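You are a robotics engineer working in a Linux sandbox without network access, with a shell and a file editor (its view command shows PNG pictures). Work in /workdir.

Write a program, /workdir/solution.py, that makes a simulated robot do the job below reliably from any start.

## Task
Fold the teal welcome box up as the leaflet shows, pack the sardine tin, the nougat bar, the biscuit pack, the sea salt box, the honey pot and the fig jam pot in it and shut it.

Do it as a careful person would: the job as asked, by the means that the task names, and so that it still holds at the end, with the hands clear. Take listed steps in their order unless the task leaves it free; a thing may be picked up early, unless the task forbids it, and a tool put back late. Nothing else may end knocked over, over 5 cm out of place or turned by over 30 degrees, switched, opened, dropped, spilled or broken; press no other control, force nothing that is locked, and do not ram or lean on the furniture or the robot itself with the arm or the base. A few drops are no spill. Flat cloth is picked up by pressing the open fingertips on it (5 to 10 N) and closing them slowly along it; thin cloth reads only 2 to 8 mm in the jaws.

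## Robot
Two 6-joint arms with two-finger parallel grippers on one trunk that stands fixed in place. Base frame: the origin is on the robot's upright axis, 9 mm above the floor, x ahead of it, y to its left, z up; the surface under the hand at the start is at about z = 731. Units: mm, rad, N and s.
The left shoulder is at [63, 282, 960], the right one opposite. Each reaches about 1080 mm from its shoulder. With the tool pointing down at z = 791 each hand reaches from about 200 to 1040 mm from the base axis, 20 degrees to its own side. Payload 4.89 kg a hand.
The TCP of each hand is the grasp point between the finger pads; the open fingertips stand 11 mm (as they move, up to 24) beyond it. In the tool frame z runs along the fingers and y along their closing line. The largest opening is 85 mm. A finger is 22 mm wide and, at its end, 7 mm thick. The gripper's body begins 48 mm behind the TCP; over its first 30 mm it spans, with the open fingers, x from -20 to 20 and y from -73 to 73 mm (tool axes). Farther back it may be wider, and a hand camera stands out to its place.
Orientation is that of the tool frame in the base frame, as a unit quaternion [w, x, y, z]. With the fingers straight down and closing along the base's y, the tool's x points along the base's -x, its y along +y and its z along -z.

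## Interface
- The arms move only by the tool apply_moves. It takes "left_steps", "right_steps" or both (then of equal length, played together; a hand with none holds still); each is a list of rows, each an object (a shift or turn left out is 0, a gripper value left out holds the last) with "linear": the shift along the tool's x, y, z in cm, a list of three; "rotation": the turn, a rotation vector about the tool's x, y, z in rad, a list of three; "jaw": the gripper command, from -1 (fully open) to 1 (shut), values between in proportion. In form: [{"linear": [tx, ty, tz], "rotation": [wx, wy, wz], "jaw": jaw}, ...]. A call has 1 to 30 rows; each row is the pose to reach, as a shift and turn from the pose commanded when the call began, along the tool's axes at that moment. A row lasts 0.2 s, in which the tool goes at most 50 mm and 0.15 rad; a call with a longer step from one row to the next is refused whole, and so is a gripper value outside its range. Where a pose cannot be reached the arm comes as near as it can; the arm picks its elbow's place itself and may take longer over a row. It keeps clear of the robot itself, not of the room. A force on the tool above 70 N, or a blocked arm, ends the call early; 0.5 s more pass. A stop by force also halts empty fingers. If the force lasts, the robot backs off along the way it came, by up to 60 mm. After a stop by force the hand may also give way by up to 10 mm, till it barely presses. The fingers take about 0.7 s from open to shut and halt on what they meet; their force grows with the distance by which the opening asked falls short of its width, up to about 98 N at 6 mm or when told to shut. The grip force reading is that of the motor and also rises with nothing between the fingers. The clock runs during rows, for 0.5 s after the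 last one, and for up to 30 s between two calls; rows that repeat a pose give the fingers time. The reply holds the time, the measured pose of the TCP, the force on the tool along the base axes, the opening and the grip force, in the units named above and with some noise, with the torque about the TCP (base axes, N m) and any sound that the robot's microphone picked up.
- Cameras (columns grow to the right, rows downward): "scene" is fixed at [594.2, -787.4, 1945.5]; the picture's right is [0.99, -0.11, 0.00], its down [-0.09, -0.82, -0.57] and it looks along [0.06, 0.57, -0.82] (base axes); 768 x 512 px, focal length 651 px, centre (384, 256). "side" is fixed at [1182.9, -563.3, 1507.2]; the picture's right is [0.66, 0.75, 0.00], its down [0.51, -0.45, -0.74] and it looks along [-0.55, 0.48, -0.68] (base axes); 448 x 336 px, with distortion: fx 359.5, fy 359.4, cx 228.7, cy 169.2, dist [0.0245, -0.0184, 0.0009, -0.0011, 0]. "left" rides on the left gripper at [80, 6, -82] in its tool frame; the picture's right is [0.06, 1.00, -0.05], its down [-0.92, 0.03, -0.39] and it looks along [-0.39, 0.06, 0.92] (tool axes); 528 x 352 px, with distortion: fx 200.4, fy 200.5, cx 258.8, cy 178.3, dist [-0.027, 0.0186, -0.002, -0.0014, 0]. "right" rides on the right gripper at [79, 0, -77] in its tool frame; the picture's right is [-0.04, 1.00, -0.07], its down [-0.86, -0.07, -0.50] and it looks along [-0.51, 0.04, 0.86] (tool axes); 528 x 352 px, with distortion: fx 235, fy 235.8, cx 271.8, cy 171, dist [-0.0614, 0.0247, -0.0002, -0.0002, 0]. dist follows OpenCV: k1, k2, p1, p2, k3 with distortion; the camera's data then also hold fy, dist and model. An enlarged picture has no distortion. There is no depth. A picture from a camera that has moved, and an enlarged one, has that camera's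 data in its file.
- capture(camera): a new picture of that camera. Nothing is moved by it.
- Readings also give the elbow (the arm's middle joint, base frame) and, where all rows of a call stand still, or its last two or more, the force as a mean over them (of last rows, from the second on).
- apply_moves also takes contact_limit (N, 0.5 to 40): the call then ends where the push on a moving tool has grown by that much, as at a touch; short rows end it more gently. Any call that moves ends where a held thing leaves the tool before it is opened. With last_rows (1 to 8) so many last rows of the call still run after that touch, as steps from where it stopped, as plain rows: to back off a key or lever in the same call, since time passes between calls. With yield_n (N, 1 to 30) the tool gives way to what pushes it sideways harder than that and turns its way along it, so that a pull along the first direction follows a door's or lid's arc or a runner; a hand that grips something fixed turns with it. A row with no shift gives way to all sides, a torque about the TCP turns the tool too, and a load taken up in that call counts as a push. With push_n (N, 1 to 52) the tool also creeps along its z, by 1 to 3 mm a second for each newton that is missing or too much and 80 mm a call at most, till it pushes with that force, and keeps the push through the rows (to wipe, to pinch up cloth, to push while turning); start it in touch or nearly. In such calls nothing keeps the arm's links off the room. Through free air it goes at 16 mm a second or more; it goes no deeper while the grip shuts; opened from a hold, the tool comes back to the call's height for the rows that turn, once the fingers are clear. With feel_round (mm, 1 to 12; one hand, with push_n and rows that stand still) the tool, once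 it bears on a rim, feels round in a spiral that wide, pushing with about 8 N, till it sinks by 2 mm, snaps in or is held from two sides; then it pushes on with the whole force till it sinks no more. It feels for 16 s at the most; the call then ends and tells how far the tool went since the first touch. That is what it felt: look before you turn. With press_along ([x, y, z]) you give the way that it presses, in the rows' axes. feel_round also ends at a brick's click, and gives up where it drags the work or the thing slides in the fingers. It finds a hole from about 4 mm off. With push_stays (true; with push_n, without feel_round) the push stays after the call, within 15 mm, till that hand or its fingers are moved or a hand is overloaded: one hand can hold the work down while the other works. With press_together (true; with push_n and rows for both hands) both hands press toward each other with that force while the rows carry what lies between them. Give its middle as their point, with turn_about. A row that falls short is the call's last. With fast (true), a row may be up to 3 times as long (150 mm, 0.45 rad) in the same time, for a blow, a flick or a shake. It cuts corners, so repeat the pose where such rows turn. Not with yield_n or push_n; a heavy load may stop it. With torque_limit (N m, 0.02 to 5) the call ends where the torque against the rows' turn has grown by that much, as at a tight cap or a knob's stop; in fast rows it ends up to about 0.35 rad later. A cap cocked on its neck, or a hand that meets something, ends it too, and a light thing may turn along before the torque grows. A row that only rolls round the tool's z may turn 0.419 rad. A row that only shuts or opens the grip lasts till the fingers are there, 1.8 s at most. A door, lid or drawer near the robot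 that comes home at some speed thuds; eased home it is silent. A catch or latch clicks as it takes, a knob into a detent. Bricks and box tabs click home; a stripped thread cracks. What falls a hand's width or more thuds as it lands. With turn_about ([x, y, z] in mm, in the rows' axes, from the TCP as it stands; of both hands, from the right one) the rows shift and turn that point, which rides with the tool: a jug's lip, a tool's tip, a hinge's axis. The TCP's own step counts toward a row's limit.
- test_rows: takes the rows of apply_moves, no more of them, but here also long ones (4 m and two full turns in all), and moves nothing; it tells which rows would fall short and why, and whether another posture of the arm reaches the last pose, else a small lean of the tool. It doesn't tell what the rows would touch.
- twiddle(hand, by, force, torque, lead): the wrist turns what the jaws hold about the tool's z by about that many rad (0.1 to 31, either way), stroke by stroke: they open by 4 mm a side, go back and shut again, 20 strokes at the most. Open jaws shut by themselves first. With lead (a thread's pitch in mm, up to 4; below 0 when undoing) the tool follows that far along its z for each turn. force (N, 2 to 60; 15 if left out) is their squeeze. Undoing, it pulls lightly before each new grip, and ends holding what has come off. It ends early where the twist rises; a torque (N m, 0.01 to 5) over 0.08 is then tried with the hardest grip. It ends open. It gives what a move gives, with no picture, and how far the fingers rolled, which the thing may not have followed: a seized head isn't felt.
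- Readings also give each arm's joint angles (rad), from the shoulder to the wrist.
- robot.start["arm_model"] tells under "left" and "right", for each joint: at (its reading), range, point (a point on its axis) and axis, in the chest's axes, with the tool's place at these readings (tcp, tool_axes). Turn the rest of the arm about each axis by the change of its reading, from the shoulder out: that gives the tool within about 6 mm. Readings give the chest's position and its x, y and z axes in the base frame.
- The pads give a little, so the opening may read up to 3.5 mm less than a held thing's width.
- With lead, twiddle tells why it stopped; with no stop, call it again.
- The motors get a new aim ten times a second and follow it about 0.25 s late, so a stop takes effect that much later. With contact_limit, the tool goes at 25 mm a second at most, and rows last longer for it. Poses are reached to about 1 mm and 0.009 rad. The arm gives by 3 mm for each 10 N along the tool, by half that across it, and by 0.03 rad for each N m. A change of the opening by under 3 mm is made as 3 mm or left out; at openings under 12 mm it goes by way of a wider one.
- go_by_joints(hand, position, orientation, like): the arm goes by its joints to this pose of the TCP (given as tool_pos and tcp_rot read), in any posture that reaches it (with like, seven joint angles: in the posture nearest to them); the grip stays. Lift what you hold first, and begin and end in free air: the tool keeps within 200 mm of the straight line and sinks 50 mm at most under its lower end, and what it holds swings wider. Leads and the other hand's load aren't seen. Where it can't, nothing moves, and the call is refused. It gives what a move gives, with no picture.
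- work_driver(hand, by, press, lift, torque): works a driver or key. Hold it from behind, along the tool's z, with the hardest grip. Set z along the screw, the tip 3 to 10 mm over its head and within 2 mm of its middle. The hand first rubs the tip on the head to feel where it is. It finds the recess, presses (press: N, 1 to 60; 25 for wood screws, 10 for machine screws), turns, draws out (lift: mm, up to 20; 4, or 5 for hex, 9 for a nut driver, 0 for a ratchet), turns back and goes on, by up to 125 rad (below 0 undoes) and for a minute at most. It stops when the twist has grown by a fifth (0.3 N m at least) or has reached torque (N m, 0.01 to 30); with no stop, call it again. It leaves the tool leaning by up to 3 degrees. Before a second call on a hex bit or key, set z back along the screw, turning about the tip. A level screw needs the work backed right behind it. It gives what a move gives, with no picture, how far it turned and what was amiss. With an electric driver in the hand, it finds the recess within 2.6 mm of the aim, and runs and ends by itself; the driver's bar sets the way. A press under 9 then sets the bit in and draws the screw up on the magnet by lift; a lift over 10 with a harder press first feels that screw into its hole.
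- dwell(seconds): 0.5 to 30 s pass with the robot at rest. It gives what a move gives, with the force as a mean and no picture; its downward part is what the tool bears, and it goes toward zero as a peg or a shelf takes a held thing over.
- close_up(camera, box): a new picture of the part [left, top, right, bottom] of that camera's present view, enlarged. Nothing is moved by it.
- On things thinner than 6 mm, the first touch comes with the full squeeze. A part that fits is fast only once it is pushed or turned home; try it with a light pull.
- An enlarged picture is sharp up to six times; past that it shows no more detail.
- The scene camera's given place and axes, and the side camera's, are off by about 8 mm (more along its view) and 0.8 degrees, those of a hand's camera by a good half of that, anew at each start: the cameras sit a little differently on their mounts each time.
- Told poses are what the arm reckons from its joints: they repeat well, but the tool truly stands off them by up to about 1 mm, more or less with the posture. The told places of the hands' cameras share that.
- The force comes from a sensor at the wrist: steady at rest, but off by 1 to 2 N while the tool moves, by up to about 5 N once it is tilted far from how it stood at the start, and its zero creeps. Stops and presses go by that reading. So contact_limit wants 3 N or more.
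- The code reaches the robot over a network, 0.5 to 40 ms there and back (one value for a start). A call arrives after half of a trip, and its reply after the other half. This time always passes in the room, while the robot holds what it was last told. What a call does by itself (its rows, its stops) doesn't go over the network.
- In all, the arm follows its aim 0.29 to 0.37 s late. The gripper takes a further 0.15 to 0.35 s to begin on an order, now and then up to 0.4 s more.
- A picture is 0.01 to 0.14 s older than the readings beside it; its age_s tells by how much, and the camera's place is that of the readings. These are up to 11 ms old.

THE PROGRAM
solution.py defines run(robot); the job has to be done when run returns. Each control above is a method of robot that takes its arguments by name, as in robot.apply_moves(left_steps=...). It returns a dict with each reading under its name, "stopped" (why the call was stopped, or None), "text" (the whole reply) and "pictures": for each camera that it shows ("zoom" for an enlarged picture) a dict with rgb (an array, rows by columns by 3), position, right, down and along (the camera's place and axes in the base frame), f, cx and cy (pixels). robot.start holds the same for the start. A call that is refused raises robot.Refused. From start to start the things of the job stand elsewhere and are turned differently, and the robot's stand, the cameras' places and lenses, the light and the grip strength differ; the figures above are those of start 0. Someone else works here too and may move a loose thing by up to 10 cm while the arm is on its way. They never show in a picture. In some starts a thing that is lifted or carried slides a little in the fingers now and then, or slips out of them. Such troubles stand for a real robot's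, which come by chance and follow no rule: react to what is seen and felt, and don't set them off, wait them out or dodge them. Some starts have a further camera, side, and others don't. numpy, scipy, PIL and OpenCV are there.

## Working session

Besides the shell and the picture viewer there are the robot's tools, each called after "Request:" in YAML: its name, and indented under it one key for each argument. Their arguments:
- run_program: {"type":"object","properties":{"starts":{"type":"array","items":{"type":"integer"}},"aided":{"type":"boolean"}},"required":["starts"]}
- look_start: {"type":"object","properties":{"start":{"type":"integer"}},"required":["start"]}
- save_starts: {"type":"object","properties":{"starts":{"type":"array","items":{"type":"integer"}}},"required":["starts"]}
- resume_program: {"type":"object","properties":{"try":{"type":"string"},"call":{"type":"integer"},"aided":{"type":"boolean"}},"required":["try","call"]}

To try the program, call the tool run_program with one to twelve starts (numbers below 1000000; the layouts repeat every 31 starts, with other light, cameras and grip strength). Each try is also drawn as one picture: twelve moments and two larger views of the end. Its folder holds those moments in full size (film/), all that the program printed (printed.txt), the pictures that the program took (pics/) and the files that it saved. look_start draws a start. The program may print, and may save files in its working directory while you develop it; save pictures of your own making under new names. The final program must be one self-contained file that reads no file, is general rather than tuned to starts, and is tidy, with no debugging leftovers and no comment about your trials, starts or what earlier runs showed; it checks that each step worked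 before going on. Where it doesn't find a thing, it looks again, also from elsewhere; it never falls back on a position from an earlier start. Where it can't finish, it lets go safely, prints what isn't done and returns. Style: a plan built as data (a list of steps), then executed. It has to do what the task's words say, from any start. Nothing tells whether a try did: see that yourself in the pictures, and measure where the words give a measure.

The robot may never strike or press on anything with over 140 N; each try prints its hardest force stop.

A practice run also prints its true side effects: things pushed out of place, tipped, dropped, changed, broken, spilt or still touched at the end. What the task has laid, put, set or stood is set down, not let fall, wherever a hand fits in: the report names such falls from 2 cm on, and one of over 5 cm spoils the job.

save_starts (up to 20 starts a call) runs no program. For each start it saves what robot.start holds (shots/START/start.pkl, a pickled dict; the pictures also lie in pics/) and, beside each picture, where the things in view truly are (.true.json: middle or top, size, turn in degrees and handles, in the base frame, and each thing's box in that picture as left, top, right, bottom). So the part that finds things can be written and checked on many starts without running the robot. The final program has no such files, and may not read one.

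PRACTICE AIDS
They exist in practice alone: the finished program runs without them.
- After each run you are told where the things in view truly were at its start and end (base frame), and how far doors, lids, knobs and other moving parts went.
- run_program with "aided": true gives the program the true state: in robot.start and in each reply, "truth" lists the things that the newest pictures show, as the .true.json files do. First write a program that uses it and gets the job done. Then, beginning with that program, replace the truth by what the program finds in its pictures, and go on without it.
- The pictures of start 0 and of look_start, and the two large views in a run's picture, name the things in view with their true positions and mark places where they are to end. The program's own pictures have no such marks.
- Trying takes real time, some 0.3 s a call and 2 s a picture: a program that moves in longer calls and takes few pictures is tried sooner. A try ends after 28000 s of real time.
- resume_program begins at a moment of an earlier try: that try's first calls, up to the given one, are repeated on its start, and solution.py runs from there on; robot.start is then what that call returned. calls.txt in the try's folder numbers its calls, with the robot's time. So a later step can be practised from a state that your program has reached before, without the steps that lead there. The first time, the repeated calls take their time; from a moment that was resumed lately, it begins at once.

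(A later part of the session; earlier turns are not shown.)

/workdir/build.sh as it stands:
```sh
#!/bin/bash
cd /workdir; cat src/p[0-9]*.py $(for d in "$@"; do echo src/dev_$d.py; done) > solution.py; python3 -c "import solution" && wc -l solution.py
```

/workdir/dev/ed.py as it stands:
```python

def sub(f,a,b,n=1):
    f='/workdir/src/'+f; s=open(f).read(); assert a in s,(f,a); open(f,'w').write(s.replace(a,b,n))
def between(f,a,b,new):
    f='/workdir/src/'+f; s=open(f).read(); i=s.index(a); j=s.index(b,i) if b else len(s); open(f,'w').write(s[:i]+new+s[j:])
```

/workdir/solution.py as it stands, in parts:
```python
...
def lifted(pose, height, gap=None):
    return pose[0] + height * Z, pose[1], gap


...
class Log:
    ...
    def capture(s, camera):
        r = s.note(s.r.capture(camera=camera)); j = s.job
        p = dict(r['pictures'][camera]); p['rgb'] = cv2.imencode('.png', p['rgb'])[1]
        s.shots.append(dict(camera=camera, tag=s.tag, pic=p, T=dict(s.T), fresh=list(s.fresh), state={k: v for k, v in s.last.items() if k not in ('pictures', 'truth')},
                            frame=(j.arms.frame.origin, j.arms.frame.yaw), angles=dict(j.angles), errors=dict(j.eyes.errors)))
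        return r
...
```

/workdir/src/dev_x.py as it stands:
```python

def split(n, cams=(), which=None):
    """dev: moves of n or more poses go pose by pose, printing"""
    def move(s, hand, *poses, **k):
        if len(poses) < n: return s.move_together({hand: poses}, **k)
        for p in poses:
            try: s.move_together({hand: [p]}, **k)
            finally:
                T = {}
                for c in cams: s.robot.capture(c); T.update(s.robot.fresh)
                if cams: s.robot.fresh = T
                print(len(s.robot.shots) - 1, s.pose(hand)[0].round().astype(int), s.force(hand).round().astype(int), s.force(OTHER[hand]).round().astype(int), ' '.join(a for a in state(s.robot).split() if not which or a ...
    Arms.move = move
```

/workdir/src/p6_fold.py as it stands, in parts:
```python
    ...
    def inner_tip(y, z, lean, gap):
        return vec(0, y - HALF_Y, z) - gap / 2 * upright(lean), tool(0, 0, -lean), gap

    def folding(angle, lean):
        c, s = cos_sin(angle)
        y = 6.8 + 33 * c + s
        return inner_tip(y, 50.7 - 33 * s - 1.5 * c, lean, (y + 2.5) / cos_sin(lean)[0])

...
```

Request:
resume_program:
  try: "046_start19"
  call: 87
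  aided: true

```text
start 19: the program ran to its end; ended at 285 s after 64 calls; force stops 0; side effects: none; picture: runs/050_start19/film.png
truly, at the start (base frame, mm): teal welcome box middle [816.0, -23.0, 741.0], turned 178.0 degrees; sardine tin middle [754.0, -429.0, 750.0], turned 56.0 degrees; teal welcome box inside top [816.0, -25.0, 743.0], turned 178.0 degrees; nougat bar middle [852.0, 351.0, 751.0], turned -97.0 degrees; biscuit pack middle [971.0, -387.0, 754.0], turned -66.0 degrees; sea salt box middle [784.0, 457.0, 758.0], turned -87.0 degrees; honey pot middle [1078.0, -278.0, 758.0], turned 135.0 degrees; fig jam pot middle [912.0, 477.0, 758.0], turned -153.0 degrees; teal welcome box right lid wing middle [697.0, -240.0, 741.0], turned to 0.0 degrees (shut 90.0, open 0.0); teal welcome box right back ear middle [691.0, -130.0, 741.0], turned to 0.0 degrees (shut 90.0, open 0.0); teal welcome box lid flap middle [804.0, -342.0, 741.0], turned to 0.0 degrees (shut 90.0, open 0.0); teal welcome box lid middle [808.0, -241.0, 741.0], turned to 0.0 degrees (shut 90.0, open 0.0); teal welcome box back wall middle [812.0, -135.0, 741.0], turned to -0.0 degrees (shut 90.0, open 0.0); teal welcome box right side middle [695.0, -19.0, 741.0], turned to 0.0 degrees (shut 90.0, open 0.0); teal welcome box right front ear middle [699.0, 93.0, 741.0], turned to -0.0 degrees (shut 90.0, open 0.0); teal welcome box left lid wing middle [919.0, -248.0, 741.0], turned to 0.0 degrees (shut 90.0, open 0.0)
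truly, at the end (base frame, mm): teal welcome box middle [786.0, -22.0, 741.0], turned 154.0 degrees; sardine tin middle [754.0, -429.0, 750.0], turned 56.0 degrees; teal welcome box inside top [785.0, -24.0, 743.0], turned 154.0 degrees; nougat bar middle [852.0, 351.0, 751.0], turned -97.0 degrees; biscuit pack middle [971.0, -387.0, 754.0], turned -66.0 degrees; sea salt box middle [784.0, 457.0, 758.0], turned -87.0 degrees; honey pot middle [1078.0, -278.0, 758.0], turned 135.0 degrees; fig jam pot middle [912.0, 477.0, 758.0], turned -153.0 degrees; teal welcome box lid flap middle [645.0, -308.0, 741.0], turned to 0.0 degrees (shut 90.0, open 0.0); teal welcome box lid middle [690.0, -217.0, 741.0], turned to -0.0 degrees (shut 90.0, open 0.0); teal welcome box right lid wing middle [589.0, -171.0, 741.0], turned to 0.0 degrees (shut 90.0, open 0.0); teal welcome box left lid wing middle [788.0, -269.0, 741.0], turned to 0.0 degrees (shut 90.0, open 0.0)
truly, parts that move: teal welcome box right lid wing turns from 90 (shut) to 0 (open) degrees: 0 at the start, 0 to 0 on the way, 0 at the end; teal welcome box right back ear turns from 90 (shut) to 0 (open) degrees: 0 at the start, -64.3 to 0 on the way, -32.7 at the end; teal welcome box lid flap turns from 90 (shut) to 0 (open) degrees: 0 at the start, 0 to 0 on the way, 0 at the end; teal welcome box lid turns from 90 (shut) to 0 (open) degrees: 0 at the start, 0 to 0.1 on the way, -0 at the end; teal welcome box back wall turns from 90 (shut) to 0 (open) degrees: -0 at the start, -0.1 to -0 on the way, 0 at the end; teal welcome box right side turns from 90 (shut) to 0 (open) degrees: 0 at the start, 0 to 157.6 on the way, 88.1 at the end; teal welcome box right front ear turns from 90 (shut) to 0 (open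) degrees: -0 at the start, -64.4 to 111.9 on the way, 85.8 at the end; teal welcome box left lid wing turns from 90 (shut) to 0 (open) degrees: 0 at the start, 0 to 0 on the way, 0 at the end
c87 t200 far front ear FFE=84/84 | FS80 FFE84 FBE-30 NS88 NBE-33 e1,-1,-0
c103 t214 near front ear NFE=86/85 | FS80 FBE-30 NS77 NFE85 NBE-33 e1,-1,-0
c109 t244 raise_front  FW=43/44 WT=46/31 | FW44 WT31 IW9 FS87 FBE-30 NS87 NBE-33 e1,-1,-0
8 [   0 -137   62] [-3 -3  1] [ 0  1 50] FW58 WT32 IW9 FS86 FFE85 NS87 NFE86 e1,-1,-0 
8 [   0 -117   67] [-2 -3  1] [ 0  1 50] FW70 WT34 IW9 FS86 FFE87 NS86 NFE87 e1,-1,-0 
8 [  0 -96  63] [-3 -3  1] [ 1  2 50] FW83 WT40 IW10 FS86 FFE89 NS86 NFE89 e1,-1,-0 
8 [  0 -81  55] [-4 -4  3] [ 1  1 50] FW91 WT49 IW14 FS86 FFE93 NS86 NFE92 e1,-1,-0 
8 [  0 -72  48] [-3 -4  5] [ 0  1 50] FW91 WT61 IW21 FS86 FFE93 NS87 NFE93 e1,-1,-0 
8 [  0 -68  41] [-1 -2  6] [ 0  1 50] FW91 WT71 IW25 FS87 FFE94 NS87 NFE93 e1,-1,-0 
8 [ -1 -74  21] [  0 -10   4] [ 0  1 50] FW90 WT98 IW50 FS90 FFE90 NS90 NFE90 e1,-1,-0 
8 [ -1 -74  15] [-2 -4  6] [ 0  1 50] FW90 WT98 IW55 FS90 FFE90 NS90 NFE90 e1,-1,-0 
8 [  0 -76  11] [-1  4  1] [ 0  1 50] FW90 WT97 IW60 FS90 FFE90 NS90 NFE90 e1,-1,-0 
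8 [  0 -77  11] [-2  9 -1] [ 0  1 50] FW89 WT97 IW62 FS90 FFE90 NS90 NFE90 e1,-1,-0 
8 [  0 -79  12] [-1 15 -1] [ 0  1 50] FW89 WT97 IW63 FS90 FFE90 NS90 NFE90 e1,-1,-0 
8 [  0 -80  13] [-2 21 -1] [ 0  0 50] FW89 WT96 IW63 FS90 FFE90 NS90 NFE90 e1,-0,-0 
8 [  1 -81  15] [-2 27 -3] [ 0 -1 50] FW89 WT96 IW64 FS90 FFE90 NS90 NFE90 e1,-0,-0 
8 [  1 -82  17] [-2 29 -4] [ 0 -2 49] FW89 WT95 IW65 FS90 FFE90 NS90 NFE90 e1,-0,-0 
8 [  1 -83  18] [-1 32 -4] [ 0 -4 49] FW89 WT94 IW66 FS90 FFE90 NS90 NFE90 e1,-0,-0 
8 [  1 -84  18] [ 5 29  6] [-2 -5 48] FW89 WT94 IW67 FS90 FFE90 NS90 NFE90 e1,1,-0 
8 [  1 -84  17] [ 8 27 15] [-2 -5 48] FW89 WT93 IW67 FS90 FFE90 NS90 NFE90 e1,1,-0 
8 [  0 -84  17] [ 8 21 18] [-2 -5 48] FW89 WT93 IW68 FS90 FFE90 NS90 NFE90 e1,1,-0 
8 [  0 -83  17] [ 4 13 13] [-2 -5 48] FW89 WT93 IW68 FS90 FFE90 NS90 NFE90 e1,1,-0 
c120 t279 roll_front   | FW52 WT57 IW38 FS88 FFE86 NS88 NFE86 e1,1,-0
Stopped: the inner wall's tabs did not click home. Not done: roll the inner wall over the ears.
```

```bash
cd /workdir; head -3 runs/050_start19/calls.txt; tail -1 runs/050_start19/calls.txt
cat > /tmp/e.py <<'EOF'
exec(open('/workdir/dev/ed.py').read())
between('p6_fold.py','''    # One finger pushes the wall's foot''','''    if arms.clicks < 2:''','''    # Tilting as it closes, the hand lifts the tabs over the floor; they drop in once the pinch eases.
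    for y, lean in ((24, -6), (21, -4.5), (18, -3), (15, -1), (12, 1), (7, 0)):
        arms.move("left", inner_tip(y, 16, lean, y + 1.5 - 0.6 * min(lean, 0)), step=3, wait=2)
    arms.move("left", lifted(inner_tip(3.5, 16, 0, 9.5), 0), step=3)
    arms.move("left", *(inner_tip(y, z, 0, 14) for y, z in ((5.5, 16), (5.5, 16), (5, 11), (7, 8), (4, 7), (7, 6), (10, 9))), step=2)
    arms.move("left", inner_tip(10, 90, 0, 14), step=20)
''')
EOF
python3 /tmp/e.py; cat > /tmp/tail.py <<'EOF'
_r=roll_front
def roll_front(job): split(1,(),('FW','WT','IW','FS','NS')); job.arms.robot.capture('right'); _r(job)
PLAN=[(a,1,globals()[f.__name__],*r) for a,_,f,*r in PLAN]
EOF
sed -i "s/print(len(s.robot.shots) - 1, s.pose(hand)\[0\].round().astype(int), s.force(hand).round().astype(int), s.force(OTHER\[hand\]).round().astype(int),/print(*s.pose(hand)[0].round().astype(int)[1:], 'F', *s.force(hand).round().astype(int)[1:], 'w%.1f\/%.0f' % (s.width(hand), s.state[hand + '_grasp_force']),/" src/dev_x.py; ./build.sh log b x; cat /tmp/tail.py >> solution.py; echo "RESUME=('050_start19',120); STEPS=1" >> solution.py
```

```text
1 2.1 s apply_moves
2 2.1 s capture
3 2.2 s capture
151 285.2 s apply_moves
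1902 solution.py
```

Request:
resume_program:
  try: "050_start19"
  call: 120
  aided: true

```text
start 19: the program ran to its end; ended at 292 s after 36 calls; force stops 0; side effects: none; picture: runs/051_start19/film.png
truly, at the start (base frame, mm): teal welcome box middle [816.0, -23.0, 741.0], turned 178.0 degrees; sardine tin middle [754.0, -429.0, 750.0], turned 56.0 degrees; teal welcome box inside top [816.0, -25.0, 743.0], turned 178.0 degrees; nougat bar middle [852.0, 351.0, 751.0], turned -97.0 degrees; biscuit pack middle [971.0, -387.0, 754.0], turned -66.0 degrees; sea salt box middle [784.0, 457.0, 758.0], turned -87.0 degrees; honey pot middle [1078.0, -278.0, 758.0], turned 135.0 degrees; fig jam pot middle [912.0, 477.0, 758.0], turned -153.0 degrees; teal welcome box right lid wing middle [697.0, -240.0, 741.0], turned to 0.0 degrees (shut 90.0, open 0.0); teal welcome box right back ear middle [691.0, -130.0, 741.0], turned to 0.0 degrees (shut 90.0, open 0.0); teal welcome box lid flap middle [804.0, -342.0, 741.0], turned to 0.0 degrees (shut 90.0, open 0.0); teal welcome box lid middle [808.0, -241.0, 741.0], turned to 0.0 degrees (shut 90.0, open 0.0); teal welcome box back wall middle [812.0, -135.0, 741.0], turned to -0.0 degrees (shut 90.0, open 0.0); teal welcome box right side middle [695.0, -19.0, 741.0], turned to 0.0 degrees (shut 90.0, open 0.0); teal welcome box right front ear middle [699.0, 93.0, 741.0], turned to -0.0 degrees (shut 90.0, open 0.0); teal welcome box left lid wing middle [919.0, -248.0, 741.0], turned to 0.0 degrees (shut 90.0, open 0.0)
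truly, at the end (base frame, mm): teal welcome box middle [785.0, -23.0, 741.0], turned 154.0 degrees; sardine tin middle [754.0, -429.0, 750.0], turned 56.0 degrees; teal welcome box inside top [784.0, -25.0, 743.0], turned 154.0 degrees; nougat bar middle [852.0, 351.0, 751.0], turned -97.0 degrees; biscuit pack middle [971.0, -387.0, 754.0], turned -66.0 degrees; sea salt box middle [784.0, 457.0, 758.0], turned -87.0 degrees; honey pot middle [1078.0, -278.0, 758.0], turned 135.0 degrees; fig jam pot middle [912.0, 477.0, 758.0], turned -153.0 degrees; teal welcome box lid flap middle [644.0, -309.0, 741.0], turned to 0.0 degrees (shut 90.0, open 0.0); teal welcome box lid middle [689.0, -218.0, 741.0], turned to -0.1 degrees (shut 90.0, open 0.0); teal welcome box right lid wing middle [588.0, -172.0, 741.0], turned to 0.0 degrees (shut 90.0, open 0.0); teal welcome box left lid wing middle [787.0, -270.0, 741.0], turned to 0.0 degrees (shut 90.0, open 0.0)
truly, parts that move: teal welcome box right lid wing turns from 90 (shut) to 0 (open) degrees: 0 at the start, 0 to 0 on the way, 0 at the end; teal welcome box right back ear turns from 90 (shut) to 0 (open) degrees: 0 at the start, -32.7 to 0 on the way, -32.7 at the end; teal welcome box lid flap turns from 90 (shut) to 0 (open) degrees: 0 at the start, 0 to 0 on the way, 0 at the end; teal welcome box lid turns from 90 (shut) to 0 (open) degrees: 0 at the start, -0.1 to 0 on the way, -0.1 at the end; teal welcome box back wall turns from 90 (shut) to 0 (open) degrees: -0 at the start, -0 to 0.1 on the way, 0.1 at the end; teal welcome box right side turns from 90 (shut) to 0 (open) degrees: 0 at the start, 0 to 90.1 on the way, 88.1 at the end; teal welcome box right front ear turns from 90 (shut) to 0 (open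) degrees: -0 at the start, -32.7 to 111.9 on the way, 85.8 at the end; teal welcome box left lid wing turns from 90 (shut) to 0 (open) degrees: 0 at the start, 0 to 0 on the way, 0 at the end
-174 110 F -2 0 w46.8/0 FW44 WT31 IW9 FS87 NS87 e1,-1,-0 
-185 99 F -2 0 w14.0/0 FW44 WT31 IW9 FS87 NS87 e1,-1,-0 
-185 46 F -2 1 w14.0/0 FW44 WT31 IW9 FS87 NS87 e1,-1,-0 
-154 46 F -2 1 w14.0/0 FW44 WT31 IW9 FS87 NS87 e1,-1,-0 
-155 51 F -2 0 w46.8/0 FW44 WT31 IW9 FS87 NS87 e1,-1,-0 
-137 62 F -2 0 w46.8/0 FW58 WT31 IW9 FS86 NS87 e1,-1,-0 
-117 66 F -3 1 w46.8/0 FW71 WT34 IW9 FS86 NS86 e1,-1,-0 
-97 63 F -3 1 w46.8/0 FW82 WT40 IW10 FS86 NS86 e1,-1,-0 
-81 55 F -4 3 w47.2/1 FW91 WT50 IW14 FS86 NS86 e1,-1,-0 
-72 47 F -4 5 w47.6/2 FW91 WT61 IW21 FS86 NS87 e1,-1,-0 
-68 40 F -3 7 w48.0/2 FW91 WT72 IW25 FS87 NS88 e1,-1,-0 
-68 34 F -2 6 w45.6/2 FW91 WT85 IW26 FS89 NS89 e1,-1,-0 
-69 29 F 0 5 w40.8/2 FW91 WT90 IW28 FS89 NS89 e1,-1,-0 
-71 24 F 1 4 w34.5/2 FW89 WT97 IW36 FS90 NS90 e1,-1,-0 
-75 22 F 0 3 w25.6/4 FW89 WT97 IW51 FS90 NS90 e1,-1,-0 
-77 19 F 1 4 w30.0/2 FW89 WT97 IW55 FS90 NS90 e1,-1,-0 
-78 19 F 0 3 w25.6/2 FW89 WT97 IW60 FS90 NS90 e1,-1,-0 
-78 19 F 2 4 w23.1/10 FW89 WT97 IW62 FS90 NS90 e1,-1,-0 
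-78 19 F 3 5 w21.2/23 FW89 WT94 IW66 FS90 NS90 e1,-1,-0 
-78 19 F 6 4 w20.0/36 FW89 WT90 IW72 FS90 NS90 e1,-1,-0 
-79 19 F 10 5 w19.2/65 FW89 WT89 IW74 FS90 NS90 e1,-1,-0 
-79 19 F 17 5 w18.5/63 FW89 WT86 IW78 FS90 NS90 e1,-1,-0 
-80 19 F 16 6 w17.2/16 FW89 WT81 IW86 FS90 NS90 e1,-0,-0 
-80 19 F 15 6 w17.2/15 FW89 WT81 IW86 FS90 NS90 e1,-0,-0 
-80 19 F 18 15 w16.8/15 FW89 WT81 IW86 FS90 NS90 e1,-0,-0 
-80 19 F 14 20 w16.8/15 FW89 WT80 IW87 FS90 NS90 e1,-0,-0 
-80 19 F 20 22 w16.8/14 FW89 WT80 IW87 FS90 NS90 e1,-0,-0 
-80 18 F 14 22 w16.8/15 FW89 WT80 IW88 FS90 NS90 e1,-0,-0 
-80 17 F 7 16 w16.8/15 FW89 WT79 IW88 FS90 NS90 e1,-0,-0 
-83 90 F -1 -1 w14.0/0 FW51 WT56 IW51 FS88 NS88 e1,-0,-0 
c120 t286 roll_front   | FW51 WT56 IW51 FS88 FFE85 NS88 NFE86 NBE-33 e1,-0,-0
Stopped: the inner wall's tabs did not click home. Not done: roll the inner wall over the ears.
51 76 F 0 -1 w0.0/47 FW51 WT56 IW51 FS88 NS88 e1,-0,-0
```

```bash
cd /workdir; cat > /tmp/e.py <<'EOF'
exec(open('/workdir/dev/ed.py').read())
between('p6_fold.py','''    for angle, lean in ((15, 24)''','''    if arms.clicks < 2:''','''    for angle, lean in ((15, 24), (30, 18), (45, 12), (55, 6)):
        arms.move("left", folding(angle, lean), step=3, wait=1)
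    # With the pad on the wall's lower edge, friction lifts the tabs over the floor; they drop in once the pinch eases.
    for y, z in ((31, 15), (38, 4.5), (30, 4.5), (24, 4.5), (20, 4.5), (16, 4.5), (12, 4.5), (7, 4.5)):
        arms.move("left", inner_tip(y, z, 0, y + 1.5), step=3, wait=2)
    arms.move("left", lifted(inner_tip(4.5, 5, 0, 9.5), 0), step=3)
    arms.move("left", *(inner_tip(y, z, 0, 14) for y, z in ((5.5, 5), (5.5, 5), (5, 16), (7, 8), (4, 7), (7, 6), (10, 9))), step=2)
    arms.move("left", inner_tip(10, 90, 0, 14), step=20)
''')
EOF
python3 /tmp/e.py; sed -i "s/^                print(\*s.pose/                if s.pose(hand)[0][2] < 27: print(*s.pose/" src/dev_x.py; sed -i "s/,'FS','NS'//" /tmp/tail.py; ./build.sh log b x; cat /tmp/tail.py >> solution.py; echo "RESUME=('050_start19',120); STEPS=1" >> solution.py
```

```text
1902 solution.py
```

Request:
resume_program:
  try: "050_start19"
  call: 120
  aided: true

```text
start 19: the program ran to its end; ended at 299 s after 38 calls; force stops 0; side effects: none; picture: runs/052_start19/film.png
truly, at the start (base frame, mm): teal welcome box middle [816.0, -23.0, 741.0], turned 178.0 degrees; sardine tin middle [754.0, -429.0, 750.0], turned 56.0 degrees; teal welcome box inside top [816.0, -25.0, 743.0], turned 178.0 degrees; nougat bar middle [852.0, 351.0, 751.0], turned -97.0 degrees; biscuit pack middle [971.0, -387.0, 754.0], turned -66.0 degrees; sea salt box middle [784.0, 457.0, 758.0], turned -87.0 degrees; honey pot middle [1078.0, -278.0, 758.0], turned 135.0 degrees; fig jam pot middle [912.0, 477.0, 758.0], turned -153.0 degrees; teal welcome box right lid wing middle [697.0, -240.0, 741.0], turned to 0.0 degrees (shut 90.0, open 0.0); teal welcome box right back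 ear middle [691.0, -130.0, 741.0], turned to 0.0 degrees (shut 90.0, open 0.0); teal welcome box lid flap middle [804.0, -342.0, 741.0], turned to 0.0 degrees (shut 90.0, open 0.0); teal welcome box lid middle [808.0, -241.0, 741.0], turned to 0.0 degrees (shut 90.0, open 0.0); teal welcome box back wall middle [812.0, -135.0, 741.0], turned to -0.0 degrees (shut 90.0, open 0.0); teal welcome box right side middle [695.0, -19.0, 741.0], turned to 0.0 degrees (shut 90.0, open 0.0); teal welcome box right front ear middle [699.0, 93.0, 741.0], turned to -0.0 degrees (shut 90.0, open 0.0); teal welcome box left lid wing middle [919.0, -248.0, 741.0], turned to 0.0 degrees (shut 90.0, open 0.0)
truly, at the end (base frame, mm): teal welcome box middle [785.0, -23.0, 741.0], turned 154.0 degrees; sardine tin middle [754.0, -429.0, 750.0], turned 56.0 degrees; teal welcome box inside top [784.0, -25.0, 743.0], turned 154.0 degrees; nougat bar middle [852.0, 351.0, 751.0], turned -97.0 degrees; biscuit pack middle [971.0, -387.0, 754.0], turned -66.0 degrees; sea salt box middle [784.0, 457.0, 758.0], turned -87.0 degrees; honey pot middle [1078.0, -278.0, 758.0], turned 135.0 degrees; fig jam pot middle [912.0, 477.0, 758.0], turned -153.0 degrees; teal welcome box lid flap middle [644.0, -309.0, 741.0], turned to 0.0 degrees (shut 90.0, open 0.0); teal welcome box lid middle [689.0, -218.0, 741.0], turned to 0.0 degrees (shut 90.0, open 0.0); teal welcome box right lid wing middle [588.0, -172.0, 741.0], turned to 0.0 degrees (shut 90.0, open 0.0); teal welcome box left lid wing middle [787.0, -270.0, 741.0], turned to 0.0 degrees (shut 90.0, open 0.0)
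truly, parts that move: teal welcome box right lid wing turns from 90 (shut) to 0 (open) degrees: 0 at the start, 0 to 0 on the way, 0 at the end; teal welcome box right back ear turns from 90 (shut) to 0 (open) degrees: 0 at the start, -32.7 to 0 on the way, -32.7 at the end; teal welcome box lid flap turns from 90 (shut) to 0 (open) degrees: 0 at the start, 0 to 0 on the way, 0 at the end; teal welcome box lid turns from 90 (shut) to 0 (open) degrees: 0 at the start, 0 to 0 on the way, 0 at the end; teal welcome box back wall turns from 90 (shut) to 0 (open) degrees: -0 at the start, -0 to -0 on the way, -0 at the end; teal welcome box right side turns from 90 (shut) to 0 (open) degrees: 0 at the start, 0 to 90 on the way, 89.9 at the end; teal welcome box right front ear turns from 90 (shut) to 0 (open) degrees: -0 at the start, -0 to 93.5 on the way, 89.6 at the end; teal welcome box left lid wing turns from 90 (shut) to 0 (open) degrees: 0 at the start, 0 to 0 on the way, 0 at the end
-72 24 F 2 4 w34.1/2 FW89 WT97 IW36 e1,-1,-0 
-74 23 F 2 4 w29.2/2 FW88 WT97 IW45 e1,-1,-0 
-72 17 F -1 4 w33.1/2 FW89 WT97 IW48 e1,-1,-0 
-69 5 F 0 1 w40.4/2 FW88 WT96 IW43 e1,-1,-0 
-73 4 F -1 0 w31.2/4 FW89 WT97 IW56 e1,-1,-0 
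-75 4 F 2 0 w26.4/7 FW89 WT96 IW63 e1,-1,-0 
-76 4 F 5 -1 w25.2/22 FW89 WT93 IW68 e1,-1,-0 
-76 4 F 6 0 w22.8/29 FW89 WT86 IW78 e1,-1,-0 
-79 4 F 4 0 w18.9/34 FW89 WT78 IW91 e1,-1,-0 
-83 5 F 2 0 w9.2/3 FW90 WT74 IW106 e1,-0,-0 
-84 4 F 8 -1 w9.2/4 FW90 WT75 IW105 e1,-0,-0 
-86 5 F 6 0 w14.4/3 FW90 WT77 IW103 e1,-0,-0 
-86 5 F 6 0 w14.4/3 FW90 WT77 IW103 e1,-0,-0 
-86 14 F 6 -4 w14.4/3 FW90 WT78 IW103 e1,-0,-0 
-86 9 F 2 2 w14.4/2 FW90 WT79 IW102 e1,-0,-0 
-87 8 F 8 2 w14.8/4 FW90 WT79 IW101 e1,-0,-0 
-86 7 F 2 2 w14.4/2 FW90 WT80 IW101 e1,-0,-0 
-84 9 F -1 -1 w14.0/0 FW90 WT80 IW99 e1,-0,-0 
c120 t292 roll_front   | FW90 WT80 IW99 FS90 FFE90 NS90 NFE90 e1,-0,-0
Stopped: the inner wall's tabs did not click home. Not done: roll the inner wall over the ears.
```

```bash
cd /workdir && cat build.sh && wc -l src/*
```

```text
#!/bin/bash
cd /workdir; cat src/p[0-9]*.py $(for d in "$@"; do echo src/dev_$d.py; done) > solution.py; python3 -c "import solution" && wc -l solution.py
   20 src/dev_a.py
   46 src/dev_b.py
   24 src/dev_log.py
   13 src/dev_x.py
  387 src/p1_core.py
  268 src/p2_box.py
  172 src/p3_things.py
  203 src/p4_survey.py
  302 src/p5_carry.py
  425 src/p6_fold.py
   62 src/p7_plan.py
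 1922 total
```

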